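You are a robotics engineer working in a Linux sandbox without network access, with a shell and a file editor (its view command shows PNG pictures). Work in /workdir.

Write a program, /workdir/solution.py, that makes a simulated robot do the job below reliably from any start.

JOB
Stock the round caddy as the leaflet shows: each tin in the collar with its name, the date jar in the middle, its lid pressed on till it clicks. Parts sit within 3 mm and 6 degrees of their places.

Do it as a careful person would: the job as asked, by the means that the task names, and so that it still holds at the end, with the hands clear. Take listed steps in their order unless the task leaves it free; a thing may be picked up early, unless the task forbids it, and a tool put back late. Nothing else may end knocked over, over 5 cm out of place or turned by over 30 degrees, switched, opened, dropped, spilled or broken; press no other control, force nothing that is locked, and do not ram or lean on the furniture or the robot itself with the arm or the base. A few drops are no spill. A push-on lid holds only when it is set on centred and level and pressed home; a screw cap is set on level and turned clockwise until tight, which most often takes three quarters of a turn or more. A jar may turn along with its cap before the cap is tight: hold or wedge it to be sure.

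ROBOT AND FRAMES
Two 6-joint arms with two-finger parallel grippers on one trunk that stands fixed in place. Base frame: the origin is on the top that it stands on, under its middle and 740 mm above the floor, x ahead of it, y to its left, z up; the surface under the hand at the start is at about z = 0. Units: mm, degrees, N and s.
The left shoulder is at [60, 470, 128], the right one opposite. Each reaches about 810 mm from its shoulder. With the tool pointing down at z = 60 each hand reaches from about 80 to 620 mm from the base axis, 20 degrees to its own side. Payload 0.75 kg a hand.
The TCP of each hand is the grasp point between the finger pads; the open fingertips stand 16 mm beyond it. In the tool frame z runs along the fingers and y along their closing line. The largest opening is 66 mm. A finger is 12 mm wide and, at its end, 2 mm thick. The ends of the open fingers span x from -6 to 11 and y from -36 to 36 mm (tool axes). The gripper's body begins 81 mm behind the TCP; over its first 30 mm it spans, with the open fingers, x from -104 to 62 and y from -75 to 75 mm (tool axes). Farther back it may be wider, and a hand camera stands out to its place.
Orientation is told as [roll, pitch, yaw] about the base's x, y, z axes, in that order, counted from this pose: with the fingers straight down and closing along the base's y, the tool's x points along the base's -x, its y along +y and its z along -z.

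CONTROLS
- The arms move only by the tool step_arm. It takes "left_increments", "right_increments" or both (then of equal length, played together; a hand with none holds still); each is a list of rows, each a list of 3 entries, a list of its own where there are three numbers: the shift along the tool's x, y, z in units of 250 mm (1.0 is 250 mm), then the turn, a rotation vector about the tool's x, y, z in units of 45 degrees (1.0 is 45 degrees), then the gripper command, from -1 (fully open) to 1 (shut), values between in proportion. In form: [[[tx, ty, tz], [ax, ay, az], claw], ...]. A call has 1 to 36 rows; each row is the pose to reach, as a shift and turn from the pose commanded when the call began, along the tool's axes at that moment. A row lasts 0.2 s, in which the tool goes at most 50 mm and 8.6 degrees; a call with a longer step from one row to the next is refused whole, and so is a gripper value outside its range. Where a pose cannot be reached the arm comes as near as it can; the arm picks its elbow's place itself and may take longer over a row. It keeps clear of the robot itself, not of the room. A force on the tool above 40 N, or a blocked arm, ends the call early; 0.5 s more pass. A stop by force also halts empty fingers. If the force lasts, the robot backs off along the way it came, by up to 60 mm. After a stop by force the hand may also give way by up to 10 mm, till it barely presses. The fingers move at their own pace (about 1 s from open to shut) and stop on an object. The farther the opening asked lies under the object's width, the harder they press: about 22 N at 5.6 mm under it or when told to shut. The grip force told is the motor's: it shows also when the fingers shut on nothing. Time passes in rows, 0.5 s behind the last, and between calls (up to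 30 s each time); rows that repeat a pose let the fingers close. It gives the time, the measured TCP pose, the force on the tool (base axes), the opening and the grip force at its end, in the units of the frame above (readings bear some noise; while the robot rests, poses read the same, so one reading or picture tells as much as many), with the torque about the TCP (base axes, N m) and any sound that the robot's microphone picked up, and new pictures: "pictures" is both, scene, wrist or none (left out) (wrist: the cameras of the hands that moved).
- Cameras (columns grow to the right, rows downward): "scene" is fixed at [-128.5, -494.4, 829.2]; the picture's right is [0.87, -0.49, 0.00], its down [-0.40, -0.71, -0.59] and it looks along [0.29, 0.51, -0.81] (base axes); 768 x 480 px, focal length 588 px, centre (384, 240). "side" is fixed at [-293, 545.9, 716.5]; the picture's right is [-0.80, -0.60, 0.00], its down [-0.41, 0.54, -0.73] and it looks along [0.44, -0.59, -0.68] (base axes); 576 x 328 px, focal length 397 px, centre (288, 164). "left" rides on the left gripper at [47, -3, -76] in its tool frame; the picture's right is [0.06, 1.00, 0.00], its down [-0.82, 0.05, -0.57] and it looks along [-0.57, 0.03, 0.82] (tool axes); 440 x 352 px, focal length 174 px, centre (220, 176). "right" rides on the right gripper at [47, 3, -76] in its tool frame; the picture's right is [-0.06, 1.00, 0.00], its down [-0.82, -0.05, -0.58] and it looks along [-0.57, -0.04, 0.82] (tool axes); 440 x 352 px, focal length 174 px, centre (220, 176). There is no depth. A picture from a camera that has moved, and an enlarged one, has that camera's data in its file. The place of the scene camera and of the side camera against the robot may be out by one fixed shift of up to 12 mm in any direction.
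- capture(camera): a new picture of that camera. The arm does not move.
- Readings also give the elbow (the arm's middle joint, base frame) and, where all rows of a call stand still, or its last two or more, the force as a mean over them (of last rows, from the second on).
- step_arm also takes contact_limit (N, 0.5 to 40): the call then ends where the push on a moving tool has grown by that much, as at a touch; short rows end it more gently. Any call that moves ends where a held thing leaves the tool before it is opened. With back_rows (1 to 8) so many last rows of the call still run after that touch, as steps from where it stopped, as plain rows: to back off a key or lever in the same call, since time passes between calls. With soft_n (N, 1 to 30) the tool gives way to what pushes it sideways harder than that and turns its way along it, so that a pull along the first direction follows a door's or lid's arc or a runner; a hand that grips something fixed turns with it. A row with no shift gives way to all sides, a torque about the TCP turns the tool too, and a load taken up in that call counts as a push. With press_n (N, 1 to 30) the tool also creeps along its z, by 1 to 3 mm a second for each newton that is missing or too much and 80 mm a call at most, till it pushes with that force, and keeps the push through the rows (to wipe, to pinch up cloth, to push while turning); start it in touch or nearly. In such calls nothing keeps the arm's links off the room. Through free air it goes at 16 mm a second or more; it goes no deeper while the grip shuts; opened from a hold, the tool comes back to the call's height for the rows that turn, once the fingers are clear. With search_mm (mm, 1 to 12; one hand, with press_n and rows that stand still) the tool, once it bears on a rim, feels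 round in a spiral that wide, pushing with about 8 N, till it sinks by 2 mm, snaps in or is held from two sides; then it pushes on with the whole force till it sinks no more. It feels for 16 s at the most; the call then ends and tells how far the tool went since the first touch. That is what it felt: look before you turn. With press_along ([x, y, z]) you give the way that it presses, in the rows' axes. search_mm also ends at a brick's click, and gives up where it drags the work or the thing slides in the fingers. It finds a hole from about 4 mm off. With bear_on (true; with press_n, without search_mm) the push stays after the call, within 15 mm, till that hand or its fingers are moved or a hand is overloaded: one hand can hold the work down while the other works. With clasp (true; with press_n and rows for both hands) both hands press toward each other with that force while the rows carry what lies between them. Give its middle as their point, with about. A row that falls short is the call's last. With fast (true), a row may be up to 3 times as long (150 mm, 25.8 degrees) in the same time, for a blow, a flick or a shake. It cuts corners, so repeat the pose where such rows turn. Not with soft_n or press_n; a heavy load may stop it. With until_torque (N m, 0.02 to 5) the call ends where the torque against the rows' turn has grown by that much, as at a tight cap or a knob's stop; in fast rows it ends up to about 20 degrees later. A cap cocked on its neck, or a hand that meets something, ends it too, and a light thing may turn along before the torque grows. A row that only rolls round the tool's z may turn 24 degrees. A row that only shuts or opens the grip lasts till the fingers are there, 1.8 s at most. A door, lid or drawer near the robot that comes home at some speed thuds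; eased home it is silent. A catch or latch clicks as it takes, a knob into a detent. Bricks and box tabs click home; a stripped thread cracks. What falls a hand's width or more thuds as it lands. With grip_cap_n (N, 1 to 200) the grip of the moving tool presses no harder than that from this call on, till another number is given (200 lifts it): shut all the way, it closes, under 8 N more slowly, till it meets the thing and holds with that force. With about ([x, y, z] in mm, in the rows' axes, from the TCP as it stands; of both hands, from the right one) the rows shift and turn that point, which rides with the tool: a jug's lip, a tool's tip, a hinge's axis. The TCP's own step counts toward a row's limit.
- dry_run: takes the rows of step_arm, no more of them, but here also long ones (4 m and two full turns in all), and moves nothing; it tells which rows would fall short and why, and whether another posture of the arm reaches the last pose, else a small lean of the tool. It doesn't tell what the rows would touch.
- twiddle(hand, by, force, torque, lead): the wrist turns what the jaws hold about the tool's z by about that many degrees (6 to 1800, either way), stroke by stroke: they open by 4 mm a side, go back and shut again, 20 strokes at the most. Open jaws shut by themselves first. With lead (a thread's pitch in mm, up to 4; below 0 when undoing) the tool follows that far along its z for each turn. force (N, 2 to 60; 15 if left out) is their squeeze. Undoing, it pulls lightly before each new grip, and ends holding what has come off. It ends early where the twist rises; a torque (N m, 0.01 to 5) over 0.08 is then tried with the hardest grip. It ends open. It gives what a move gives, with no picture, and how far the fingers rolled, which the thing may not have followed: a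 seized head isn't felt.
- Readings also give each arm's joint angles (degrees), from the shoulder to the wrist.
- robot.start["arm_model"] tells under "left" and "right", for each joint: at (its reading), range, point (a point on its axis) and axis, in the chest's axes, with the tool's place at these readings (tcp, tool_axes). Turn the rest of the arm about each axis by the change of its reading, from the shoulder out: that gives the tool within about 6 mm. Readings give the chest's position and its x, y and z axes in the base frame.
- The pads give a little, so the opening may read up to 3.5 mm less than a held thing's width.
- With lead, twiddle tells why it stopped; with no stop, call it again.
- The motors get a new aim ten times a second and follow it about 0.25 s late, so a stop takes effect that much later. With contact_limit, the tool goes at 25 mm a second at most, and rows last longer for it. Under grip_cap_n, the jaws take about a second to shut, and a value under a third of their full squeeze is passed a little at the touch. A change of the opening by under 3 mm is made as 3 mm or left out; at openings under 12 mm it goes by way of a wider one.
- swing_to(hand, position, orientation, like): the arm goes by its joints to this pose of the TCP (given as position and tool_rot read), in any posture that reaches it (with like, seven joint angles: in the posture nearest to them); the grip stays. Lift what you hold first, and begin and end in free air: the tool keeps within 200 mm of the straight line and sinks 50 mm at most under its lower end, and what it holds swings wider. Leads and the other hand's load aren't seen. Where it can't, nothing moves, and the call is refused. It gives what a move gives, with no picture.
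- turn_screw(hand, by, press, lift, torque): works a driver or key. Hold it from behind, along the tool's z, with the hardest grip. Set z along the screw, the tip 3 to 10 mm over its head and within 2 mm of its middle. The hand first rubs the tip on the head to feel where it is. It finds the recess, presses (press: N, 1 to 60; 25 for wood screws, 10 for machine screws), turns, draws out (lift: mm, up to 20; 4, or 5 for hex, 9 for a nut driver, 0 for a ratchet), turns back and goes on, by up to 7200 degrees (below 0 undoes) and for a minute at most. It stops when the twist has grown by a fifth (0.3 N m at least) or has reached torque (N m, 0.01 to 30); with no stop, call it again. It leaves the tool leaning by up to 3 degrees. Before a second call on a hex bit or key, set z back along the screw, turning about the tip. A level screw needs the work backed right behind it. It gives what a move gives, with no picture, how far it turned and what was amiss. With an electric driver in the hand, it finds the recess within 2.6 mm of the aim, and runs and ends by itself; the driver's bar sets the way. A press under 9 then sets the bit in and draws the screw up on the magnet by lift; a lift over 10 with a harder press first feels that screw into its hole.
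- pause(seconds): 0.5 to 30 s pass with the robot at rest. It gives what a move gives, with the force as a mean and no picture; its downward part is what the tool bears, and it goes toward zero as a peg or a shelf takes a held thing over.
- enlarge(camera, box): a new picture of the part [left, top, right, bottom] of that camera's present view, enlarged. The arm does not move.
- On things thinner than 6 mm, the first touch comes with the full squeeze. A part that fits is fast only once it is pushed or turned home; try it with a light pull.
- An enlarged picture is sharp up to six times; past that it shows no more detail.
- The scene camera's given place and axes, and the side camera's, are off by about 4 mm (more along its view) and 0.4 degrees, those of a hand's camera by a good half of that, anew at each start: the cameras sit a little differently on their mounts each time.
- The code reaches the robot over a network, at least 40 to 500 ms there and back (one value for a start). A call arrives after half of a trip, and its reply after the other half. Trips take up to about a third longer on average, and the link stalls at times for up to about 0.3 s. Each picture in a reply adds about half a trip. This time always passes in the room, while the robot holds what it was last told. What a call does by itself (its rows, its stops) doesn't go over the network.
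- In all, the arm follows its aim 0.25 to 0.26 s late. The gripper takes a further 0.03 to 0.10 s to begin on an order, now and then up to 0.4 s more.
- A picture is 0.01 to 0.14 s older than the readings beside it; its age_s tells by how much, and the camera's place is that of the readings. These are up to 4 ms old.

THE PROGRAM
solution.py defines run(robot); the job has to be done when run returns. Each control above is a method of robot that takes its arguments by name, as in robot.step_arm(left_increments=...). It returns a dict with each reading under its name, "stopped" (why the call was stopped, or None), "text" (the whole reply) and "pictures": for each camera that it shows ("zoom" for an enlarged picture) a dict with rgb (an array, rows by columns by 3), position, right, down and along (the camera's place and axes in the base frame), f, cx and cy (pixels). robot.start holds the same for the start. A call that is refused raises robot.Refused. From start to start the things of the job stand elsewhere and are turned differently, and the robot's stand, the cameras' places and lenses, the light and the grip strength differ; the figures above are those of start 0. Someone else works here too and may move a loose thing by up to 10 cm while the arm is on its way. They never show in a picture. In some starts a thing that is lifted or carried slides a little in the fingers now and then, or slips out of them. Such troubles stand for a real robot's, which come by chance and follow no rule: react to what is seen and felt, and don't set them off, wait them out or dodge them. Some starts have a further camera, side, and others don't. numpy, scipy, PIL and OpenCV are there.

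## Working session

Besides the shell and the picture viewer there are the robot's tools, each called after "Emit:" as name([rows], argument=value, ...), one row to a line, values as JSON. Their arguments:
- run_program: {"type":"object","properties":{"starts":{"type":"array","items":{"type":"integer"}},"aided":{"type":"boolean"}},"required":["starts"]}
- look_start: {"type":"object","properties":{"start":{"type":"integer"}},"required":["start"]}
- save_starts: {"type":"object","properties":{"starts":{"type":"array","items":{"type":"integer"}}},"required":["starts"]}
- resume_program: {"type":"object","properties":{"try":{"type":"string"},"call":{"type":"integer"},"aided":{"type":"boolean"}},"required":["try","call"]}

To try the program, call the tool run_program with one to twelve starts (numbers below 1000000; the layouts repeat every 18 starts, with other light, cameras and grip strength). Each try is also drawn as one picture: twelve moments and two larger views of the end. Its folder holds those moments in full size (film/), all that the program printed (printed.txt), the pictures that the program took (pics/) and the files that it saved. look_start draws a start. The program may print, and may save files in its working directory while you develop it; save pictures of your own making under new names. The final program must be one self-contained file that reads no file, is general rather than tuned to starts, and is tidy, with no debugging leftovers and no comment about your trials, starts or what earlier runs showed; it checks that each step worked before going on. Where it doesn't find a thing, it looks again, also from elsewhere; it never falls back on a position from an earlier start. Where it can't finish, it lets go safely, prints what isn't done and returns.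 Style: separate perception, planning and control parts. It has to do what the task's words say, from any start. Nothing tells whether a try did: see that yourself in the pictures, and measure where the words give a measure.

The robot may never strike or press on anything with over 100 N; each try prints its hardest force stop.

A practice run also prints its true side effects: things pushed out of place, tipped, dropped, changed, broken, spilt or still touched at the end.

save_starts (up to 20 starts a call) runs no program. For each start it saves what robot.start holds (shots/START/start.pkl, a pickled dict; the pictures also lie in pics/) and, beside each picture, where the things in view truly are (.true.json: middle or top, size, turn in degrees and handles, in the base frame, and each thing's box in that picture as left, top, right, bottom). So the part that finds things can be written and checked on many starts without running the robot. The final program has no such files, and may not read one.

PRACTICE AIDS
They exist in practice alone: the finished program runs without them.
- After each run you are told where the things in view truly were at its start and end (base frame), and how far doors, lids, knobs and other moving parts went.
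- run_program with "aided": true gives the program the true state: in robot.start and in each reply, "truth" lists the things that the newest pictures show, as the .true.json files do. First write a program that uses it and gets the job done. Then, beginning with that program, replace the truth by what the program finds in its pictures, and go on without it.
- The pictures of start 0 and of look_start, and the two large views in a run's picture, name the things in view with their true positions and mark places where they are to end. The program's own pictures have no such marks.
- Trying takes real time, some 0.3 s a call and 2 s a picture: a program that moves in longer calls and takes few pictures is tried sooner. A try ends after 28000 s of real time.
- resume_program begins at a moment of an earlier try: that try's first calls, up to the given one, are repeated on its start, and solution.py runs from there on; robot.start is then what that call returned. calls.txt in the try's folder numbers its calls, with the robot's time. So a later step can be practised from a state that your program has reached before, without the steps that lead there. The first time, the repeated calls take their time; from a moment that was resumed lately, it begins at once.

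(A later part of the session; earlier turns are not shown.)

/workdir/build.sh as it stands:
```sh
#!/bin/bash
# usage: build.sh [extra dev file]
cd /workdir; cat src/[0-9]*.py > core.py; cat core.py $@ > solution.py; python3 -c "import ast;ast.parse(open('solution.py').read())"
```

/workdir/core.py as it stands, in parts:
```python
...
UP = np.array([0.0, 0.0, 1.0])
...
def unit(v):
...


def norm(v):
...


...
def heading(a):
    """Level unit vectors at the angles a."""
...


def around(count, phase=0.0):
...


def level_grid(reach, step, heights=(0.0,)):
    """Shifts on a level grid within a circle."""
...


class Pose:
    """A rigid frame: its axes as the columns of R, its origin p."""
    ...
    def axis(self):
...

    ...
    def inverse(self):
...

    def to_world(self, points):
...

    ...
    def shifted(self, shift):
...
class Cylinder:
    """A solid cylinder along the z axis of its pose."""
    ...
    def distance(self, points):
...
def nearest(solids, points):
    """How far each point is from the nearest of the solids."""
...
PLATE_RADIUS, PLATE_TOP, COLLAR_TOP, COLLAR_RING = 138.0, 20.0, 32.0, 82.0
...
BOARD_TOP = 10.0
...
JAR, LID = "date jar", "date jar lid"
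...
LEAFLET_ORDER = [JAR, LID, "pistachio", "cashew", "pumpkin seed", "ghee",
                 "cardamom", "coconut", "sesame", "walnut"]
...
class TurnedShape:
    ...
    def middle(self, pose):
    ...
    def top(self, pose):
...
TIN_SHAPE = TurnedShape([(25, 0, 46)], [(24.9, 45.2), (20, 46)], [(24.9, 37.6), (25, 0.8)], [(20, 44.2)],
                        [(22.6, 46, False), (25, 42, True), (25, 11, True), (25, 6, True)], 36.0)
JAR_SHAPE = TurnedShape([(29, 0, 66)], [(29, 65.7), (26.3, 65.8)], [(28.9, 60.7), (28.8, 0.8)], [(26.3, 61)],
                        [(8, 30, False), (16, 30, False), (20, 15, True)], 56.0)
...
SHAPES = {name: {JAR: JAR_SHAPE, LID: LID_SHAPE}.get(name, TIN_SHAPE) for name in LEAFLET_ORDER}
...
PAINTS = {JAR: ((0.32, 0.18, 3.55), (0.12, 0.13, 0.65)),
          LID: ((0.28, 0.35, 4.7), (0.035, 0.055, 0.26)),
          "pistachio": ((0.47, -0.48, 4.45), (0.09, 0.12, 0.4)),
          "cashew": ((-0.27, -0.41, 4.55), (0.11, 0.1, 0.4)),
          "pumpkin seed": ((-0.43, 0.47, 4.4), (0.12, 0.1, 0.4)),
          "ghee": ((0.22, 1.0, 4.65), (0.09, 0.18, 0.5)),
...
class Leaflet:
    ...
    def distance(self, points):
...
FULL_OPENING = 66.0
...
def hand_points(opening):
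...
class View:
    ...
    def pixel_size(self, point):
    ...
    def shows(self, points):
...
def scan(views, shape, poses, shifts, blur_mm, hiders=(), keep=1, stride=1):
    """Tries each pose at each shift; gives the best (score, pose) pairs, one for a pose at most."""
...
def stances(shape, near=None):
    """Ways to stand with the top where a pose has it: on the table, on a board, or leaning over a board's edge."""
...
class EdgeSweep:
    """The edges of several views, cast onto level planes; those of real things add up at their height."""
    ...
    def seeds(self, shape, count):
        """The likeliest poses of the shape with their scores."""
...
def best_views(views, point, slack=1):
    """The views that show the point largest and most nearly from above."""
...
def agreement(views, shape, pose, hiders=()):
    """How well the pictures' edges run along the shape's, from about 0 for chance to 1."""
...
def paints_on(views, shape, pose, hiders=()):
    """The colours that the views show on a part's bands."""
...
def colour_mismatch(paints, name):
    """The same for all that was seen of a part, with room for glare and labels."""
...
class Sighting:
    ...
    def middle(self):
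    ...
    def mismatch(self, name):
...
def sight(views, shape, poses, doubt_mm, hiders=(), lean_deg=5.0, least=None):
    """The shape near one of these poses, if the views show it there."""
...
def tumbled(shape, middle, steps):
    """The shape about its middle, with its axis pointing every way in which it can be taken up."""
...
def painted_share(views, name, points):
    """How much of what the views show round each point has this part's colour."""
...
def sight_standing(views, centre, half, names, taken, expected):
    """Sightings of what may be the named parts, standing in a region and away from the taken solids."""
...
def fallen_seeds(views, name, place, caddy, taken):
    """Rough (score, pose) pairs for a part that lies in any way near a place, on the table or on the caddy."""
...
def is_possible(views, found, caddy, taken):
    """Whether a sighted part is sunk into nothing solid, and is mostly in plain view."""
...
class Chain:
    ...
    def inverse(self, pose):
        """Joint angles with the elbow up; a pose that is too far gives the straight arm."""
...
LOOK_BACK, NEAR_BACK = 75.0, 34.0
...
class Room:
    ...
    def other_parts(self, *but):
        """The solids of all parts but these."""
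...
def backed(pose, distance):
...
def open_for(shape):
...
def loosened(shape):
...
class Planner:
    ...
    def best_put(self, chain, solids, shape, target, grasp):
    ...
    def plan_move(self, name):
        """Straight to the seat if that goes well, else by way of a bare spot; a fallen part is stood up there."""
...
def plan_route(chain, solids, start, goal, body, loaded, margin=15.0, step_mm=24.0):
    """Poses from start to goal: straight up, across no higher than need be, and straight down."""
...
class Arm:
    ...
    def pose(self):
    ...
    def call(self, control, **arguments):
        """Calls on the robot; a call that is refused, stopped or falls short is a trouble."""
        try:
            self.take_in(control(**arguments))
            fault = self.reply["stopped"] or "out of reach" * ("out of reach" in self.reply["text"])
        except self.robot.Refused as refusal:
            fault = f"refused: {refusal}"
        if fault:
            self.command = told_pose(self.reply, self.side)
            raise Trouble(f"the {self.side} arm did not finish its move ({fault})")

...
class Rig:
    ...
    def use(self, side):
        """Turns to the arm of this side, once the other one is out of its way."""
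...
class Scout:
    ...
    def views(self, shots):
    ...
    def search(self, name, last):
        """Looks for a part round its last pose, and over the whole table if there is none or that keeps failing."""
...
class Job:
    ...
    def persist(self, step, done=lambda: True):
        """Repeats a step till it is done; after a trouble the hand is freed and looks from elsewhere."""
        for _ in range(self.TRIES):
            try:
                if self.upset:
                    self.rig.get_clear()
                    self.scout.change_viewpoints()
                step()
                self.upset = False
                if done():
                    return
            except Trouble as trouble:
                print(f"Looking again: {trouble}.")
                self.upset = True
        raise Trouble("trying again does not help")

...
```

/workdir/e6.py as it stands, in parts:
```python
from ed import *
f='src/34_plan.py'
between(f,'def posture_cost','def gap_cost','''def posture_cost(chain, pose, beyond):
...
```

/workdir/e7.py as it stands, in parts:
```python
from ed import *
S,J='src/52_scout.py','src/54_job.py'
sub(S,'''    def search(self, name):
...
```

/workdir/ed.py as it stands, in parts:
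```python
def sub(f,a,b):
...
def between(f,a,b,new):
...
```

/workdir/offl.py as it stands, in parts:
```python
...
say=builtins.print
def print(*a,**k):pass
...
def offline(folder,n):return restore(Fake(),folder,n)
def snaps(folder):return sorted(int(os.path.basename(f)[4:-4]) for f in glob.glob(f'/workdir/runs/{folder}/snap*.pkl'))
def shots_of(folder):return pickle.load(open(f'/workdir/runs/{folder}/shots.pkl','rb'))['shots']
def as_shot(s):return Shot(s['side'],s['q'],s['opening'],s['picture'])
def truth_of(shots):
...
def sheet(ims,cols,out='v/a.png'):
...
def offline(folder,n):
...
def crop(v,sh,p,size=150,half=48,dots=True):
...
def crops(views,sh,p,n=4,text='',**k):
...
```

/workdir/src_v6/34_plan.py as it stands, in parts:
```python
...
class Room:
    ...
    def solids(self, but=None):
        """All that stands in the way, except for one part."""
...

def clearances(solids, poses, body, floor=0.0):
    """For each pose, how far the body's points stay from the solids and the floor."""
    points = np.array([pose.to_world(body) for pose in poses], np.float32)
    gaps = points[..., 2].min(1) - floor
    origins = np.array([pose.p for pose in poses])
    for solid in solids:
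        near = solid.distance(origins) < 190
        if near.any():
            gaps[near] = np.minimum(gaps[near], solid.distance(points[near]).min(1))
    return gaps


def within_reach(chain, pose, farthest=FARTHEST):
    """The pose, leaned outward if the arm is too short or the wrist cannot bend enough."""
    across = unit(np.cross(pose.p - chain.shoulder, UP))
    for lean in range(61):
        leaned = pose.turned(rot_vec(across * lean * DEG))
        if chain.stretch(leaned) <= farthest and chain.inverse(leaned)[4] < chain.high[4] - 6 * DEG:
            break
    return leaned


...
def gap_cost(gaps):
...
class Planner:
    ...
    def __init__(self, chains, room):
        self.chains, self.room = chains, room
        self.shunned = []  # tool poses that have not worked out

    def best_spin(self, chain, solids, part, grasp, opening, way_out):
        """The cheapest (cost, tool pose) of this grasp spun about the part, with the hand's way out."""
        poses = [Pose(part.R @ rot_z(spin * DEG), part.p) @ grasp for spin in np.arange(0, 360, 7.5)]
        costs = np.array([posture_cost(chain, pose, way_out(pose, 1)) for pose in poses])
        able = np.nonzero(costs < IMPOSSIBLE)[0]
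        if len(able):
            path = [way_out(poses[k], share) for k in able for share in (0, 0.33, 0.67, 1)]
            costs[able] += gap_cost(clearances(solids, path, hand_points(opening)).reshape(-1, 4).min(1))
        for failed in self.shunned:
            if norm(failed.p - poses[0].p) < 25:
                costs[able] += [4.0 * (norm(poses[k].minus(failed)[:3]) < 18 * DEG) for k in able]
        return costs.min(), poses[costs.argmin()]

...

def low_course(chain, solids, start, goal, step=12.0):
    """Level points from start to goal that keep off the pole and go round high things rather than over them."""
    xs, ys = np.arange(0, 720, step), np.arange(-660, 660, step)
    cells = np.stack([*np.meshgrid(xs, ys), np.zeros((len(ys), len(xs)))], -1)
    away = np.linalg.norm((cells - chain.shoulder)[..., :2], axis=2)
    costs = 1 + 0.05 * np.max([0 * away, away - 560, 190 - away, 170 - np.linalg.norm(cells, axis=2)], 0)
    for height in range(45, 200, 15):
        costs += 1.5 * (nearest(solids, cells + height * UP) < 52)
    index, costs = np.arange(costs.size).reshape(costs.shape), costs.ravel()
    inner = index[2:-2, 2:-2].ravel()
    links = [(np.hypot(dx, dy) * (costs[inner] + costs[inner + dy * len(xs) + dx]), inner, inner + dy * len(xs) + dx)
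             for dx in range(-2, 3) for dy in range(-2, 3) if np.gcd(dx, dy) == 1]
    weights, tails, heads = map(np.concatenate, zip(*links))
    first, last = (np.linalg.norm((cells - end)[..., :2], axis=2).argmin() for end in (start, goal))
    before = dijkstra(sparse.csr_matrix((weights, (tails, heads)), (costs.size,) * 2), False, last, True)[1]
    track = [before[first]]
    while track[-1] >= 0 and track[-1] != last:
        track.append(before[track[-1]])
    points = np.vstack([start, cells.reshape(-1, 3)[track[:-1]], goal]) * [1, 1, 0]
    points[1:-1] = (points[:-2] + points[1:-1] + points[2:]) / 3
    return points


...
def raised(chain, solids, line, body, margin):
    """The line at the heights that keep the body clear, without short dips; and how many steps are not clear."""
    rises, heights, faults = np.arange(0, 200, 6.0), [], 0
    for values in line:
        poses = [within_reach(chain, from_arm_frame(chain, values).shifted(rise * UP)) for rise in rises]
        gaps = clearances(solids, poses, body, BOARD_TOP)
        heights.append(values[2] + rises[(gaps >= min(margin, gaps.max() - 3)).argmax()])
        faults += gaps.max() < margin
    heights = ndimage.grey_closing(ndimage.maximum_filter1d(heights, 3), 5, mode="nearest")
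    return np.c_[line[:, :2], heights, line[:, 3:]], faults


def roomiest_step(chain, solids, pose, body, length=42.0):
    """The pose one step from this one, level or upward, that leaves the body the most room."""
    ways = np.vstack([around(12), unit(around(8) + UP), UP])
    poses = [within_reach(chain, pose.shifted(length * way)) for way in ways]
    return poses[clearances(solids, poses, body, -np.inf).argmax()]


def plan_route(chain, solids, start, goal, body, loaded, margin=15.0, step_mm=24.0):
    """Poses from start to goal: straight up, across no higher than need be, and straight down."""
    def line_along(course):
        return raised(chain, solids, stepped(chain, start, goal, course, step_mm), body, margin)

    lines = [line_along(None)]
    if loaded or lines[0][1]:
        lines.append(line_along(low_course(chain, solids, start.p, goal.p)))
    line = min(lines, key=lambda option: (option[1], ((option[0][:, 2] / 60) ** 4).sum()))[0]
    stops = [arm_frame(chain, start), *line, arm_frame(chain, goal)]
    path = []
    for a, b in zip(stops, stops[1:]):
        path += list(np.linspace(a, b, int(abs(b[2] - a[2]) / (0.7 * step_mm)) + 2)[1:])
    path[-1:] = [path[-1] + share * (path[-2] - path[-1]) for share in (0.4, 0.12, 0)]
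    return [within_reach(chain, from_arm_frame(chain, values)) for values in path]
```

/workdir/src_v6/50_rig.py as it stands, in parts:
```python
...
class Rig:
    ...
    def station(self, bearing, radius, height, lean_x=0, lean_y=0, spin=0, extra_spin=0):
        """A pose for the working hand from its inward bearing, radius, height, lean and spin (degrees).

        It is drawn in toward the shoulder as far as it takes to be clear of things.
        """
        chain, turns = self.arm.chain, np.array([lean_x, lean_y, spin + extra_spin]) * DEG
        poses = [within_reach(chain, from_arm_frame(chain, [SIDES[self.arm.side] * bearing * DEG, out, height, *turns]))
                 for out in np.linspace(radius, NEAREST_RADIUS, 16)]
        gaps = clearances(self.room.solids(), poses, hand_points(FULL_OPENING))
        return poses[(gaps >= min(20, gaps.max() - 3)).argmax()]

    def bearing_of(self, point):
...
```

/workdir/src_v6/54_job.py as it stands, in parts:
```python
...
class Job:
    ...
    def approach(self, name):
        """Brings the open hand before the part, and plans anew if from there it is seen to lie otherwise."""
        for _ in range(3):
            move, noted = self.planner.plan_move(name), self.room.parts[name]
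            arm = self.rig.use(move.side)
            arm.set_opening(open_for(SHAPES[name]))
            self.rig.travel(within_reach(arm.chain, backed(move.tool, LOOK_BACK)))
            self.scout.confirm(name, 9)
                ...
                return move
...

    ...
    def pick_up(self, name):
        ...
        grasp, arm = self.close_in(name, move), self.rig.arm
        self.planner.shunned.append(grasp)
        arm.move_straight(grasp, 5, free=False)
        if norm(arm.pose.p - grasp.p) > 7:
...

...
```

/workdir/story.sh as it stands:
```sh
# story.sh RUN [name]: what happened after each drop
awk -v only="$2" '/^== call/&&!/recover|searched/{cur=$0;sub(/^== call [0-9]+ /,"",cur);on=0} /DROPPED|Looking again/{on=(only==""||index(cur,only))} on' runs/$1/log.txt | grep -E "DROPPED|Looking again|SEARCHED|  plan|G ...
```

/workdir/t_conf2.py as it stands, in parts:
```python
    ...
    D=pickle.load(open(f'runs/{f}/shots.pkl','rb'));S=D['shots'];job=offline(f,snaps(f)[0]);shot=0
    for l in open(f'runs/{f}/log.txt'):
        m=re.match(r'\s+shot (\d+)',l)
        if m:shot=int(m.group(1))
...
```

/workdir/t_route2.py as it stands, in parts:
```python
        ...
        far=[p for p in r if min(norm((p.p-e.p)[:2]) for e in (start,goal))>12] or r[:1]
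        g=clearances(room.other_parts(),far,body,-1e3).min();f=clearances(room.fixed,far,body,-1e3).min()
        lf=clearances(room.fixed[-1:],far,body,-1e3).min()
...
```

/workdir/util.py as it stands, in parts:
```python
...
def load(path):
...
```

```bash
cd /workdir; python3 - <<'EOF'
from ed import *
P='src/34_plan.py'
between(P,'def clearances(','def within_reach(','''def clearances(solids, poses, body, floor=0.0):
    """For each pose (rows), how far the body's points stay from each of the solids and from the floor."""
    points = np.array([pose.to_world(body) for pose in poses], np.float32)
    origins = np.array([pose.p for pose in poses])
    gaps = np.full((len(poses), len(solids)), np.inf)
    for column, solid in enumerate(solids):
        near = solid.distance(origins) < 190
        if near.any():
            gaps[near, column] = solid.distance(points[near]).min(1)
    return np.c_[gaps, points[..., 2].min(1) - floor]


def crowding(solids, poses, body, margin, floor=0.0):
    """For each pose, by how much the body's clearances fall short of the margin, all added up."""
    return np.maximum(margin - clearances(solids, poses, body, floor), 0).sum(1)


''')
sub(P,'''gap_cost(clearances(solids, path, hand_points(opening)).reshape(-1, 4).min(1))''','''gap_cost(clearances(solids, path, hand_points(opening)).reshape(len(able), -1).min(1))''')
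sub(P,'''    """The line at the heights that keep the body clear, without short dips; and how many steps are not clear."""
    rises, heights, faults = np.arange(0, 200, 6.0), [], 0
''','''    """The line at the heights that keep the body clear, without short dips; and how much crowding is left."""
    rises, heights, left = np.arange(0, 200, 6.0), [], 0.0
''')
sub(P,'''        gaps = clearances(solids, poses, body, BOARD_TOP)
        heights.append(values[2] + rises[(gaps >= min(margin, gaps.max() - 3)).argmax()])
        faults += gaps.max() < margin
''','''        crowded = crowding(solids, poses, body, margin, BOARD_TOP)
        heights.append(values[2] + rises[(crowded <= 1.1 * crowded.min()).argmax()])
        left += crowded.min()
''')
sub(P,'''heights, line[:, 3:]], faults''','''heights, line[:, 3:]], round(left / margin)''')
sub(P,'''clearances(solids, poses, body, -np.inf).argmax()]''','''clearances(solids, poses, body, -np.inf).min(1).argmax()]''')
sub('src/50_rig.py','''        gaps = clearances(self.room.solids(), poses, hand_points(FULL_OPENING))
        return poses[(gaps >= min(20, gaps.max() - 3)).argmax()]
''','''        crowded = crowding(self.room.solids(), poses, hand_points(FULL_OPENING), 20)
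        return poses[(crowded <= 1.1 * crowded.min()).argmax()]
''')
EOF
./build.sh; sed -i 's/body,-1e3).min()/body,-1e3).min()/' t_route2.py; export OMP_NUM_THREADS=1 OPENBLAS_NUM_THREADS=1; (time xargs -a /tmp/folders -P 2 -n 1 python3 t_route2.py > /tmp/route_new.txt) 2>&1 | grep real; sort -k3 -n /tmp/route_new.txt | head -5; sort -k4 -n /tmp/route_new.txt | head -8;  diff <(sort /tmp/route_old.txt) <(sort /tmp/route_new.txt) | head -30
```

```text
real	2m41.882s
031_start90 coconut 14.3 -10.9 1032.6 165 40
021_start36 coconut 15.4 -9.0 1034.0 186 44
021_start37 ghee 15.9 40.0 40.0 119 28
021_start41 pumpkin_seed 15.9 1034.6 1034.6 114 18
031_start90 date_jar_lid 16.1 86.0 86.4 140 20
031_start90 coconut 14.3 -10.9 1032.6 165 40
021_start36 coconut 15.4 -9.0 1034.0 186 44
031_start90 walnut 18.6 6.2 1029.7 123 19
021_start36 walnut 18.7 6.5 1030.2 123 19
021_start36 sesame 22.3 11.6 72.7 114 24
031_start90 sesame 22.8 11.7 73.4 114 24
021_start37 coconut 37.0 12.0 1029.9 182 48
031_start87 coconut 26.3 13.9 1028.3 65 16
3c3
< 021_start36 coconut -6.1 -9.0 1034.0 186 39
---
> 021_start36 coconut 15.4 -9.0 1034.0 186 44
9c9
< 021_start36 sesame 18.7 59.1 59.1 170 27
---
> 021_start36 sesame 22.3 11.6 72.7 114 24
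13c13
< 021_start37 coconut 16.1 29.0 1030.4 182 52
---
> 021_start37 coconut 37.0 12.0 1029.9 182 48
166c166
< 031_start87 coconut 19.7 32.7 1029.0 112 24
---
> 031_start87 coconut 26.3 13.9 1028.3 65 16
200c200
< 031_start90 coconut -5.2 -10.9 1032.6 149 39
---
> 031_start90 coconut 14.3 -10.9 1032.6 165 40
209c209
< 031_start90 sesame 19.0 59.7 59.7 170 27
---
> 031_start90 sesame 22.8 11.7 73.4 114 24
```

```bash
cd /workdir; python3 - <<'EOF'
from ed import *
P='src/34_plan.py'
sub(P,'''def low_course(chain, solids, start, goal, step=12.0):
    """Level points from start to goal that keep off the pole and go round high things rather than over them."""
''','''def low_course(chain, solids, start, goal, berth):
    """Level points from start to goal that give the pole a berth and go round high things rather than over them."""
    step = 12.0
''')
sub(P,'170 - np.linalg.norm(cells, axis=2)','berth - np.linalg.norm(cells, axis=2)')
sub(P,'''    lines = [line_along(None)]
    if loaded or lines[0][1]:
        lines.append(line_along(low_course(chain, solids, start.p, goal.p)))
    line = min(lines, key=lambda option: (option[1], ((option[0][:, 2] / 60) ** 4).sum()))[0]
''','''    def demerit(option):
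        line, crowded = option
        return crowded, ((line[:, 2] / 60) ** 4).sum()

    best = line_along(None)
    for berth, anyway in ((170, loaded), (260, False)):
        if anyway or best[1]:
            best = min(best, line_along(low_course(chain, solids, start.p, goal.p, berth)), key=demerit)
    line = best[0]
''')
EOF
./build.sh; python3 t_route2.py 031_start90 021_start36 | grep -E "coconut|walnut|sesame"
```

```text
031_start90 coconut 16.1 33.2 101.8 149 43
031_start90 sesame 22.8 11.7 73.4 114 24
031_start90 walnut 18.6 8.4 1029.7 123 19
021_start36 coconut 16.4 27.9 101.7 186 47
021_start36 sesame 22.3 11.6 72.7 114 24
021_start36 walnut 18.7 8.5 1030.2 123 19
```

```bash
cd /workdir; grep -h "MOVED" runs/0{21,31}*/log.txt | cut -c1-150 | head -30; cat > t_audit.py <<'EOF'
from offl import *
folder=sys.argv[1];rng=np.random.default_rng(int(folder[9:]))
def route_gaps(room,r,body,start,goal):
    far=[p for p in r if min(norm((p.p-e.p)[:2]) for e in (start,goal))>12] or r[-1:]
    return clearances(room.other_parts(),far,body,-1e3).min(),clearances(room.fixed,far,body,-1e3).min()
seen=set()
for n in snaps(folder):
    job=offline(folder,n);room=job.room;rig=job.rig;todo=[k for k in LEAFLET_ORDER if k not in room.seated]
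    if not todo or todo[0] not in room.parts or rig.load or todo[0] in seen:continue
    name=todo[0];seen.add(name);sp=SHAPES[name];home=room.parts[name]
    for rep in range(3):
        if rep:
            for _ in range(200):
                p=home.p+rng.uniform(40,100)*heading(rng.uniform(0,7));p[2]=rng.choice([0,10])
                if nearest(room.solids(but=name),p+15*UP)>sp.radius+12 and p[0]>40:break
            else:continue
            room.parts[name]=Pose(p=p)
        part=room.parts[name]
        try:m=job.planner.plan_move(name)
        except Trouble:say(folder,name.replace(' ','_'),rep,'NOWAY',part.p,'gap %.0f'%(nearest(room.solids(but=name),part.p+15*UP)-sp.radius));continue
        ch=rig.chains[m.side];rig.arm=rig.arms[m.side];solids=room.solids(but=name)
        gp=clearances(solids,[backed(m.tool,b) for b in (0,15,30)],hand_points(open_for(sp))).min()
        look=within_reach(ch,backed(m.tool,LOOK_BACK));gl=clearances(solids,[look],hand_points(66)).min()
        start=rig.arm.pose;body=rig.body
        a=route_gaps(room,plan_route(ch,room.solids(),start,look,body,False),body,start,look)
        room.parts.pop(name);start=m.tool.shifted(18*UP);c,tool=job.planner.best_put(ch,room.solids(),sp,m.target,m.hold.inverse())
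        gq=clearances(room.solids(),[tool],hand_points(loosened(sp))).min()
        goal=tool.shifted((28 if m.final else 16)*UP);body=np.vstack([hand_points(sp.grip_width),m.hold.to_world(sp.skin)])
        b=route_gaps(room,plan_route(ch,room.solids(),start,goal,body,True),body,start,goal)
        say(folder,name.replace(' ','_'),rep,'cost %.1f'%m.cost,'final' if m.final else 'aside','pick %.1f look %.1f put %.1f appr %.1f %.1f carry %.1f %.1f'%(gp,gl,gq,*a,*b),part.p)
        room.parts[name]=part
EOF
(ls -d runs/031_* ; ls -d runs/021_start{41,42,43,44,45,46}) | xargs -n1 basename > /tmp/f18; export OMP_NUM_THREADS=1 OPENBLAS_NUM_THREADS=1; nohup xargs -a /tmp/f18 -P 2 -n 1 python3 t_audit.py > /tmp/audit.txt 2>&1 &
sleep 560; wc -l /tmp/audit.txt
```

```text
      MOVED pumpkin seed tin [314.0, -88.0, 33.0] -125.0 0 -> [316.0, -69.0, 30.0] -136.0 23
      MOVED pumpkin seed tin [316.0, -69.0, 30.0] -136.0 23 -> [317.0, -63.0, 29.0] -130.0 18
      MOVED pistachio tin [177.0, 74.0, 43.0] -98.0 0 -> [181.0, 66.0, 51.0] -45.0 66
      MOVED date jar [320.0, 13.0, 57.0] 171.0 2 -> [319.0, 11.0, 53.0] 173.0 0
540 /tmp/audit.txt
```

```bash
cd /workdir; pgrep -f t_audit | wc -l; grep -c NOWAY /tmp/audit.txt; grep NOWAY /tmp/audit.txt | head -20; grep -v NOWAY /tmp/audit.txt | python3 -c "
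import sys,numpy as np
R=[l.split() for l in sys.stdin if 'cost' in l]
for k,nm in ((4,'cost'),(7,'pick'),(9,'look'),(11,'put'),(13,'appr parts'),(14,'appr fixed'),(16,'carry parts'),(17,'carry fixed')):
    S=sorted(R,key=lambda r:float(r[k])*(-1 if k==4 else 1))
    print(nm,[(r[0][9:],r[1][:5],r[2],r[k]) for r in S[:6]])
print('aside',sum(r[5]=='aside' for r in R),len(R))"
```

```text
0
0
cost [('46', 'ghee', '0', '7.2'), ('84', 'date_', '1', '7.0'), ('46', 'ghee', '1', '7.0'), ('46', 'ghee', '2', '7.0'), ('93', 'walnu', '0', '6.4'), ('89', 'ghee', '0', '6.3')]
pick [('93', 'cocon', '0', '5.9'), ('87', 'carda', '2', '6.6'), ('83', 'carda', '0', '6.7'), ('88', 'cocon', '0', '7.5'), ('86', 'date_', '2', '7.6'), ('93', 'sesam', '0', '8.2')]
look [('46', 'cocon', '0', '1.1'), ('89', 'cocon', '0', '3.9'), ('41', 'cocon', '0', '7.0'), ('87', 'carda', '2', '8.5'), ('42', 'sesam', '0', '9.2'), ('83', 'carda', '0', '9.4')]
put [('46', 'ghee', '0', '3.3'), ('46', 'ghee', '1', '3.3'), ('46', 'ghee', '2', '3.3'), ('44', 'pumpk', '0', '5.0'), ('44', 'pumpk', '1', '5.0'), ('44', 'pumpk', '2', '5.0')]
appr parts [('83', 'ghee', '2', '15.2'), ('84', 'pumpk', '2', '15.2'), ('46', 'ghee', '0', '15.3'), ('94', 'date_', '0', '15.6'), ('83', 'date_', '1', '15.7'), ('85', 'pumpk', '1', '15.7')]
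appr fixed [('46', 'sesam', '1', '15.1'), ('84', 'sesam', '0', '15.4'), ('93', 'cocon', '0', '16.3'), ('45', 'cocon', '0', '16.3'), ('94', 'sesam', '0', '16.7'), ('83', 'carda', '0', '17.5')]
carry parts [('89', 'date_', '2', '15.6'), ('88', 'pumpk', '1', '15.8'), ('41', 'pumpk', '0', '15.9'), ('90', 'ghee', '1', '16.0'), ('90', 'date_', '0', '16.1'), ('90', 'cocon', '0', '16.1')]
carry fixed [('90', 'walnu', '0', '8.4'), ('90', 'sesam', '2', '11.0'), ('90', 'sesam', '0', '11.7'), ('90', 'sesam', '1', '12.1'), ('87', 'ghee', '2', '12.3'), ('87', 'ghee', '1', '12.8')]
aside 36 540
```

```bash
cd /workdir; for r in 94 85 84; do echo "#### $r"; awk '/^== call/&&!/recover/{on=0;hd=$0} /Looking again/{if(!on)print hd;on=1} on' runs/031_start$r/log.txt | grep -E "^== call|Looking again|  plan|confirmed|lowered|SEAT.*False|MOVED|parts |in hand" | sed 's/Looking again:/!!/; s/  */ /g; s/ did not finish its move//' | cut -c1-150 | awk '/in hand/{c++;next} {print}' | head -34; done
```

```text
#### 94
== call 317 coconut
!! the left arm (stopped in row 6 (left hand): the held thing left the tool; the commanded pose is now the measured one).
== call 330 recover
 SEAT coconut False None
 parts coconut [234.2 325.8 11.7] 0 (0.75 0.9)
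 plan coconut left 2.1 tilt 10 final from [234.3 325.6 11.7] 0
 confirmed coconut [234.4 326.2 11.9] 0 0.65 0.9
 confirmed coconut [234.6 326.2 11.8] 0 0.63 1.1
 lowered [0.1 0.1 0.5]
== call 412 walnut
!! the right arm (stopped in row 8 (right hand): the held thing left the tool; the commanded pose is now the measured one).
== call 424 recover
 SEAT walnut False None
 parts 
 parts 
 SEAT walnut False None
 parts walnut [203.2 -73.4 -1.1] 2 (0.74 3.3)
 parts walnut [203.2 -73.4 -1.1] 2 (0.74 3.3)
 plan walnut left 2.2 tilt 10 final from [203.4 -72.1 -1.2] 0
 confirmed walnut [202.3 -72.1 -2.5] 0 0.69 1.0
 confirmed walnut [202.4 -72.3 -1.5] 0 0.69 1.3
 lowered [ 0.7 -0.2 -0.2]
#### 85
== call 63 date jar
!! the right arm (stopped in row 11 (right hand): the held thing left the tool; the commanded pose is now the measured one).
== call 73 recover
 SEAT date jar False None
 parts cardamom [ 169.3 -284.3 0.2] 2 (0.72 0.6) walnut [392.6 -87.7 7.7] 1 (0.70 1.6) date jar lid [ 330.8 -237.3 11.5] 1 (0.57 1.4) date jar [ 277.6
 plan date jar left 2.7 tilt 20 final from [ 276.4 -116.1 11.1] 0
 confirmed date jar [ 278.1 -115.6 10.6] 0 0.61 2.7
 confirmed date jar [ 278.6 -115.6 10.2] 0 0.63 3.1
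 MOVED pumpkin seed tin [316.0, -69.0, 30.0] -136.0 23 -> [317.0, -63.0, 29.0] -130.0 18
 lowered [ 1. -1.4 10.4]
 lowered [ 0.7 -1. 4. ]
== call 193 cashew
!! the left arm (stopped in row 10 (left hand): the held thing left the tool; the commanded pose is now the measured one).
== call 205 recover
 SEAT cashew False None
 parts sesame [388.6 317.4 12. ] 2 (0.81 1.4) ghee [312.5 418.8 11.1] 1 (0.72 0.7) cashew [466.7 353.8 0.6] 3 (0.78 1.1)
 plan cashew left 0.7 tilt 0 final from [464.6 353.1 0.6] 0
 confirmed cashew [464.9 354.1 1.1] 0 0.74 0.9
 confirmed cashew [464.7 354.6 2.4] 0 0.69 1.0
 lowered [-0.3 -0.1 0.5]
#### 84
== call 202 ghee
!! the left arm (stopped in row 25 (left hand): the held thing left the tool; the commanded pose is now the measured one).
== call 212 recover
 SEAT ghee False None
 parts walnut [271. -66.2 7. ] 1 (0.69 1.5)
 parts walnut [271. -66.2 7. ] 1 (0.69 1.5) ghee [516.4 109. 24.5] 91 (0.63 1.7)
 plan ghee left 38.8 tilt 80 (array([181.5, 309.9, 25. ]), array([-0.5, -0.9, 0. ])) from [516.4 109. 24.5] 91
 confirmed ghee [516.8 109. 27.8] 89 0.56 2.2
 confirmed ghee [516.5 108. 28.8] 89 0.57 2.4
 lowered [ 1.5 -1.5 0.9]
 plan ghee left 16.3 tilt -40 (array([130., 180., 0.]), array([0., 0., 1.])) from [181.5 309.9 25. ] 90
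 confirmed ghee [184.9 305.1 26.1] 91 0.61 1.6
 confirmed ghee [184.7 307.6 25.5] 92 0.67 1.5
 lowered [0.6 0.7 2.4]
 plan ghee left 0.1 tilt 0 final from [130. 180. 0.] 0
 confirmed ghee [130.4 180.6 0.7] 0 0.74 0.7
 confirmed ghee [130.3 180. -0.2] 0 0.73 1.0
 lowered [ 0.1 -0.1 -0.1]
== call 290 cardamom
!! the cardamom is not where it was.
== call 294 recover
 SEAT cardamom False None
 parts walnut [269.9 -60.3 6.3] 1 (0.67 1.2) cardamom [ 260.9 -246.9 0.8] 4 (0.68 1.2)
 plan cardamom right 5.1 tilt 30 final from [ 261.5 -250.2 0.7] 0
 confirmed cardamom [ 264.5 -249.3 -3. ] 0 0.67 1.0
 confirmed cardamom [ 264.2 -249.6 -2. ] 0 0.64 1.4
 lowered [ 2. 1.5 -0.4]
```

```bash
cd /workdir; awk '/== call 424 recover/{on=1} on' runs/031_start94/log.txt | grep -E "shot|parts" | cut -c1-100 | sed -n '7,12p;29,33p'; cat > t_w94.py <<'EOF'
from offl import *
f='031_start94';job=offline(f,424);S=shots_of(f)
import re
txt=open(f'runs/{f}/log.txt').read();txt=txt[txt.index('== call 424 recover'):];txt=txt[:txt.index('  plan walnut')]
ids=[int(x) for x in re.findall(r'shot (\d+)',txt)];V=job.scout.views([as_shot(S[i]) for i in ids])
p=Pose(p=(202.4,-72.3,-1));ims=[]
for i,v in zip(ids,V):
    if v.shows(TIN_SHAPE.top(p)[None])[0]:
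        pt=paints_on([v],TIN_SHAPE,p);say(i,len(pt),np.median(pt,0).round(2).tolist(),'%.1f'%colour_mismatch(pt,'walnut'),'%.2f'%agreement([v],TIN_SHAPE,p),'gain %.2f'%v.gain,v.pose.p);ims.append(crop(v,TIN_SHAPE,p,dots=False))
sheet(ims,6);say(PAINTS['walnut'])
EOF
python3 t_w94.py
```

```text
      shot 128 right t=1071 [189.    0.1 207.8] open 65.6 true ([206.0, -71.0, 23.0], -8.0, 0)
      shot 129 right t=1076 [239.3 -94.2 203.5] open 65.6 true ([206.0, -71.0, 23.0], -8.0, 0)
      shot 130 right t=1081 [ 148.8 -144.3  203.4] open 65.6 true ([206.0, -71.0, 23.0], -8.0, 0)
      shot 131 right t=1085 [  85.2 -182.3  206.1] open 65.6 true ([206.0, -71.0, 23.0], -8.0, 0)
        parts 
        parts 
      shot 148 left t=1188 [200.  362.1 216.9] open 55.8 true ([206.0, -71.0, 23.0], -8.0, 0)
      shot 149 left t=1193 [235.3 479.8 216.9] open 55.8 true ([206.0, -71.0, 23.0], -8.0, 0)
        parts walnut [203.2 -73.4  -1.1] 2 (0.74 3.3)
        parts walnut [203.2 -73.4  -1.1] 2 (0.74 3.3)
      shot 150 left t=1236 [200.9 -58.  111.6] open 65.6 true ([206.0, -71.0, 23.0], -8.0, 0)
122 25 [0.21, 0.16, 4.86] 3.5 0.63 gain 0.76 [307.6 -81.4 265. ]
123 25 [0.2, 0.16, 4.86] 3.5 0.63 gain 0.73 [307.9 -81.3 265.9]
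126 12 [0.26, 0.21, 4.76] 2.4 0.51 gain 0.73 [300.1 -95.4 219.9]
127 25 [0.22, 0.17, 4.77] 3.2 0.62 gain 0.66 [ 313.9 -103.6  260.8]
128 25 [0.3, 0.25, 4.51] 1.0 0.68 gain 0.70 [206.5 -35.  289.7]
129 25 [0.15, 0.13, 4.9] 4.0 0.59 gain 0.61 [ 250.3 -131.8  285.4]
131 24 [0.31, 0.27, 4.36] 1.4 0.57 gain 0.69 [ 108.8 -213.5  288.1]
132 25 [0.16, 0.14, 4.86] 3.8 0.60 gain 0.69 [ 265.4 -137.5  299.1]
136 43 [0.25, 0.22, 4.48] 1.8 0.67 gain 0.67 [ 268.6 -300.   297.4]
139 46 [0.24, 0.21, 4.29] 1.7 0.58 gain 0.64 [ 189.3 -403.1  296.9]
141 34 [0.36, 0.29, 4.34] 0.9 0.66 gain 0.86 [219.3 110.1 299.3]
((0.4, 0.34, 4.28), (0.08, 0.1, 0.3))
```

View /workdir/v/a.png

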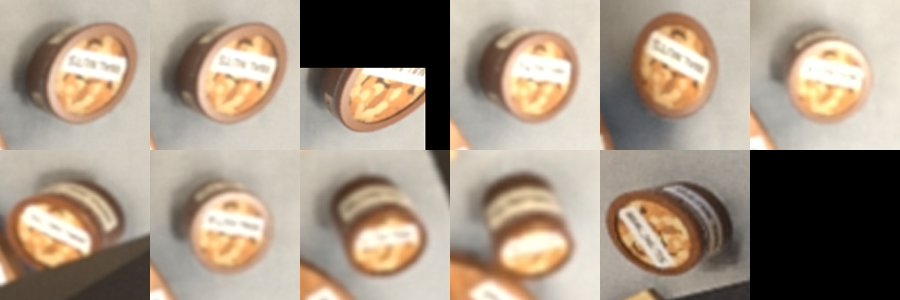

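```bash
cd /workdir; cat > t_w94b.py <<'EOF'
from offl import *
f='031_start94';job=offline(f,424);S=shots_of(f);room=job.room
say({k:v.p for k,v in room.parts.items()},job.rig.load and (job.rig.arm.pose@job.rig.load.hold).p)
V=job.scout.views([as_shot(S[i]) for i in range(128,132)])
room.parts.pop('walnut',None);last=(job.rig.arm.pose@job.rig.load.hold).p
caddy=Cylinder(room.caddy,PLATE_RADIUS,0,130)
sw=EdgeSweep(V,last,(200,200))
say([(round(s,2),p.p) for s,p in sw.seeds(TIN_SHAPE,12)])
for x in sight_standing(V,last,(200,200),['walnut'],room.fixed+[caddy],{}):say(x.pose.p,x.agreement,x.mismatch('walnut'))
p=Pose(p=(202.4,-72.3,-1))
say(len(best_views(V,TIN_SHAPE.middle(p))),[(~v.shows(TIN_SHAPE.middle(p)+22*around(6))).sum() for v in V])
x=sight(V,TIN_SHAPE,stances(TIN_SHAPE,p),8);say(x and (x.pose.p,x.agreement,x.mismatch('walnut')))
sheet([v.rgb for v in V],4)
EOF
python3 t_w94b.py
```

```text
{} [182.7 -18.4  36.7]
[(0.71, array([276.7,  19.6,  10. ])), (0.69, array([202.7, -72.4,   0. ])), (0.47, array([344.3, -24.4,   9.8])), (0.44, array([270.7,  56.7,   6. ])), (0.32, array([ 16.7, -20.4,  10. ])), (0.31, array([330.7,  33.6,  10. ])), (0.27, array([365.4, -15.5,   9.8])), (0.27, array([264.7,  84. ,   9.8])), (0.25, array([341. ,  63.6,   9.8])), (0.24, array([322.7, 147.6,   0. ])), (0.23, array([252. ,  66.8,   9.8])), (0.21, array([323.4, -67.5,   9.8]))]
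[203.1 -71.2   4.4] 0.6865471084061443 3.484878645383217
2 [np.int64(0), np.int64(0), np.int64(3), np.int64(3)]
(array([203.3, -71.1,   4.3]), 0.6870189994208125, 3.4540145662562725)
```

View /workdir/v/a.png

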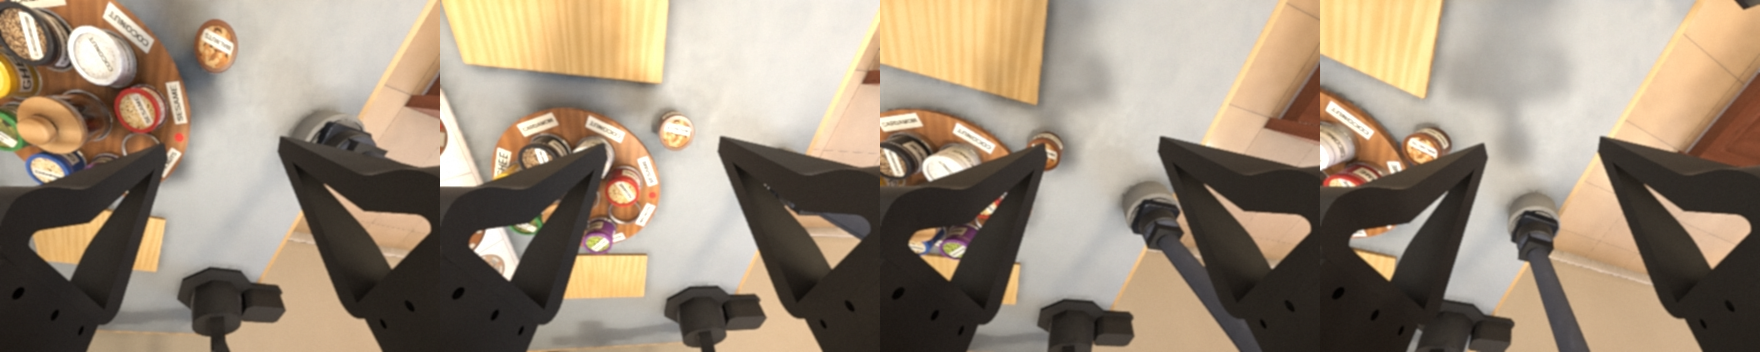

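```bash
cd /workdir; cat > t_col7.py <<'EOF'
from offl import *
def showing(views,point,n,slack=1):
    s=[v for v in views if (~v.shows(point+22*around(6))).sum()<=slack]
    return sorted(s,key=lambda v:v.pixel_size(point)/unit(v.pose.p-point)[2])[:n]
out=[]
for f in sys.argv[1:]:
    n=snaps(f)[0];job=offline(f,n);S=shots_of(f);S=[s for s in S if s['clock']<S[27]['clock']+1][:28];V=job.scout.views(map(as_shot,S))
    for name,p in job.room.parts.items():
        sh=SHAPES[name]
        if sh is not TIN_SHAPE:continue
        row=[]
        for k in (4,6,8,12):
            pt=paints_on(showing(V,sh.middle(p),k),sh,p)
            row+=[colour_mismatch(pt,name),min(colour_mismatch(pt,o) for o in LEAFLET_ORDER[2:] if o!=name)]
        say(f,name.replace(' ','_'),*['%.2f'%x for x in row])
EOF
export OMP_NUM_THREADS=1 OPENBLAS_NUM_THREADS=1; ls -d runs/021_* runs/031_* runs/029_start{18,21,24,26} | xargs -n1 basename | xargs -P 2 -n 1 python3 t_col7.py > /tmp/col7.txt 2>&1; python3 -c "
import numpy as np
R=[l.split() for l in open('/tmp/col7.txt') if l[0]=='0'];A=np.array([r[2:] for r in R],float);print(len(A))
for k,n in enumerate((4,6,8,12)):
    t,w=A[:,2*k],A[:,2*k+1];print(n,'true',np.percentile(t,[50,90,99,100]).round(2),'wrong',np.percentile(w,[0,1,10,50]).round(2),'margin',np.percentile(w-t,[0,1,5,50]).round(2))"
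```

```text
224
4 true [1.01 1.53 1.95 2.14] wrong [2.4  2.49 3.48 5.18] margin [0.84 1.13 1.96 4.01]
6 true [1.14 1.69 1.95 2.86] wrong [2.35 2.72 3.35 4.91] margin [0.05 1.24 1.79 3.45]
8 true [1.23 1.76 2.13 3.08] wrong [2.72 2.76 3.33 4.53] margin [-0.3   1.3   1.65  3.16]
12 true [1.34 1.85 2.41 3.37] wrong [2.72 2.79 3.32 4.38] margin [-0.43  0.96  1.58  3.03]
```

```bash
cd /workdir; python3 - <<'EOF'
from ed import *
P,J='src/34_plan.py','src/54_job.py'
sub(P,'for share in (0, 0.33, 0.67, 1)]','for share in (0, 0.33, 0.67, 1, 1.8)]')
sub(J,'''            arm = self.rig.use(move.side)
            arm.set_opening''','''            self.planner.shunned.append(move.tool)
            arm = self.rig.use(move.side)
            arm.set_opening''')
sub(J,'''        self.planner.shunned.append(grasp)
''','')
sub(P,"self.shunned = []  # tool poses that have not worked out","self.shunned = []  # grasps that were begun and have not worked out")
EOF
for f in $(grep -l "left the tool" runs/0[123]*/log.txt); do awk -v f=$f '/^== call/&&!/recover|searched/{cur=$0;sub(/^== call [0-9]+ /,"",cur)} /Looking again.*left the tool/{want=1} want&&/ shot /{s=$0;sub(/.*true /,"",s);print f,cur,s;want=0}' $f; done | sed 's#runs/##; s#/log.txt##'; grep -c "left the tool" runs/0{22,25,28,30}*/printed.txt | grep -v ":0"
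```

```text
018_start20 walnut ([196.0, -40.0, 25.0], 170.0, 90)
018_start26 pumpkin seed ([320.0, -151.0, 23.0], 81.0, 0)
021_start39 cardamom ([222.0, -194.0, 33.0], 54.0, 0)
026_start64 pumpkin seed ([142.0, -5.0, 23.0], -97.0, 0)
027_start19 sesame ([312.0, 210.0, 32.0], 114.0, 30)
027_start24 date jar ([452.0, -287.0, 39.0], -86.0, 14)
027_start24 pistachio ([140.0, 187.0, 23.0], -172.0, 0)
027_start26 ghee ([153.0, -88.0, 23.0], -32.0, 0)
029_start24 ghee ([360.0, 3.0, 57.0], 165.0, 90)
031_start84 ghee ([517.0, 133.0, 25.0], 0.0, 90)
031_start85 date jar ([278.0, -114.0, 43.0], 146.0, 0)
031_start85 cashew ([466.0, 358.0, 23.0], -113.0, 0)
031_start93 pumpkin seed ([276.0, -183.0, 33.0], -142.0, 0)
031_start94 coconut ([238.0, 327.0, 33.0], -67.0, 0)
031_start94 walnut ([206.0, -71.0, 23.0], -8.0, 0)
runs/025_start53/printed.txt:2
runs/025_start57/printed.txt:2
runs/030_start73/printed.txt:2
runs/030_start83/printed.txt:2
```

```bash
cd /workdir; ./build.sh; bash story.sh 029_start36 "" 170 | head -8; cat t_drop2.py | head -40; cat > t_j36.py <<'EOF'
from offl import *
import re
f='029_start36';S=shots_of(f);txt=open(f'runs/{f}/log.txt').read()
m=re.search(r'== call (\d+) searched\nSEARCHED date jar shot (\d+) true \[(.*?)\]',txt);n,last=int(m.group(1)),int(m.group(2));mid=np.array(m.group(3).split(),float)
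job=offline(f,n);V=job.scout.views([as_shot(s) for s in S[last-21:last+1]]);say(mid,truth_of(S[:last+1])['date jar'])
p=Pose(p=mid-33*UP);sheet([crop(v,JAR_SHAPE,p,size=220,half=70,dots=False) for v in best_views(V,mid,3)],4)
EOF
python3 t_j36.py
```

```text
DROPPED date jar tilt [ 281.7 -159. 131. ]
!! dev drop.
      2  SEAT date jar False None
SEARCHED date jar shot 53 true [ 356.3 -207.6 29. ] 90 found None
!! the date jar is nowhere to be seen.
 SEAT date jar False None
SEARCHED date jar shot 72 true [ 356.3 -207.6 29. ] 90 found None
!! the date jar is nowhere to be seen.
from t_drop import *
import offl
_np=name_parts;LASTF=[]
def name_parts(s,n,e):r=_np(s,n,e);LASTF.append((r,list(s)));return r
offl.name_parts=name_parts
want=[int(a) for a in sys.argv[2:]];out={}
for i,c in enumerate(cases()):
    if (want and i not in want) or (want.index(i) if want else i)%2!=int(sys.argv[1]):continue
    job,views=setup_case(c);room=job.room;name=c['name'];room.parts.pop(name,None);before=dict(room.parts);LASTF.clear()
    t=time.time();job.scout.note_parts(views,c['last'],(200,200),name);t=time.time()-t
    good=lambda x:norm(x.middle-c['true'])<10 and abs(x.pose.lean/DEG-c['tilt'])<12
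    d=lambda x:'%.2f mm%.1f e%.0f l%.0f'%(x.agreement,x.mismatch(name),norm(x.middle-c['true']),x.pose.lean/DEG) if x else '-'
    F,al=LASTF[-1];x=F.get(name);g=max((y for y in al if good(y)),key=lambda y:y.merit,default=None);bv=best_views(views,c['true'])
    res='OK ' if x and good(x) else 'BAD' if x else 'no '
    say('%2d'%i,'%-4s'%name[:4],'C' if norm((c['true']-room.caddy.p)[:2])<138 else ' ','%3d'%c['tilt'],'v%d'%len(bv),res,len(LASTF),d(x),'| '+d(g) if res!='OK ' else '','%.0fs'%t,flush=True)
    if x:pickle.dump((x.pose.R,x.pose.p),open(f'/tmp/case{i}.pkl','wb'))
[ 356.3 -207.6   29. ] {'name': 'date jar', 'centre': [355.0, -210.0, 29.0], 'size': [58.0, 58.0, 66.0], 'yaw': 180.0, 'tilt': 90, 'foot_top_z': [-10.0, 68.0]}
```

View /workdir/v/a.png

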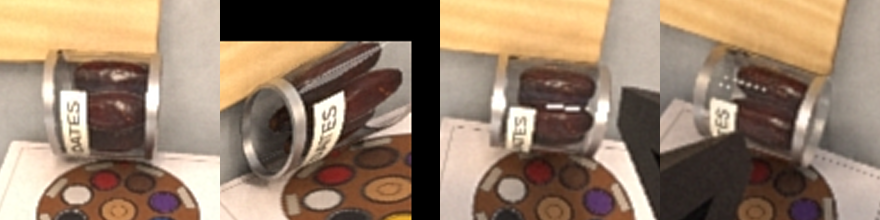

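```bash
cd /workdir; cat >> t_j36.py <<'EOF'
room=job.room;room.parts.pop(JAR,None);taken=room.fixed+room.other_parts()
bv=best_views(V,mid);say(len(bv),'share',painted_share(best_views(V,mid,5),JAR,mid[None]),'taken',[round(float(s.distance(mid))) for s in taken])
st=scan(bv,JAR_SHAPE,tumbled(JAR_SHAPE,mid,16),level_grid(12,2.4,np.arange(-6,7,3)),1.8,keep=4,stride=2);ims=[]
for sc,p in st:
    x=sight(V,JAR_SHAPE,[p],2,least=0.1)
    say('%.2f'%sc,x.middle,x.pose.axis.round(2).tolist(),'%.2f'%x.agreement,'%.1f %.1f'%(x.mismatch(JAR),colour_mismatch(x.paints,JAR)),is_possible(V,x,room.caddy,taken))
    ims+=crops(V,JAR_SHAPE,x.pose,size=200,half=55)
sheet(ims[:8],4)
for c in ((350,-200),(330,-180)):say([(round(s,2),JAR_SHAPE.middle(p)) for s,p in fallen_seeds(V,JAR,np.array(c,float),room.caddy,taken)[:3]])
EOF
python3 t_j36.py
```

```text
[ 356.3 -207.6   29. ] {'name': 'date jar', 'centre': [355.0, -210.0, 29.0], 'size': [58.0, 58.0, 66.0], 'yaw': 180.0, 'tilt': 90, 'foot_top_z': [-10.0, 68.0]}
4 share [0.6] taken [357, 379, 626, 636, 645, 282, 292, 301, 35, 151, 146, 167, 162, 565, 487, 180, 485, 279, 579, 379, 268]
0.40 [ 354.9 -210.9   26.9] [0.01, 1.0, 0.02] 0.51 3.5 2.2 True
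0.40 [ 354.8 -210.3   27.3] [-0.01, -1.0, 0.0] 0.47 2.8 1.3 True
0.36 [ 360.8 -213.3   28.6] [-0.98, 0.09, 0.18] 0.35 3.1 1.1 False
0.36 [ 357.2 -215.6   22.6] [-0.97, -0.11, -0.2] 0.34 3.1 1.1 False
[(0.31, array([ 358., -208.,   43.])), (0.29, array([ 354., -208.,   33.])), (0.28, array([ 354., -212.,   33.]))]
[(0.3, array([ 290., -208.,   33.])), (0.29, array([ 358., -212.,   33.])), (0.28, array([ 354., -212.,   33.]))]
```

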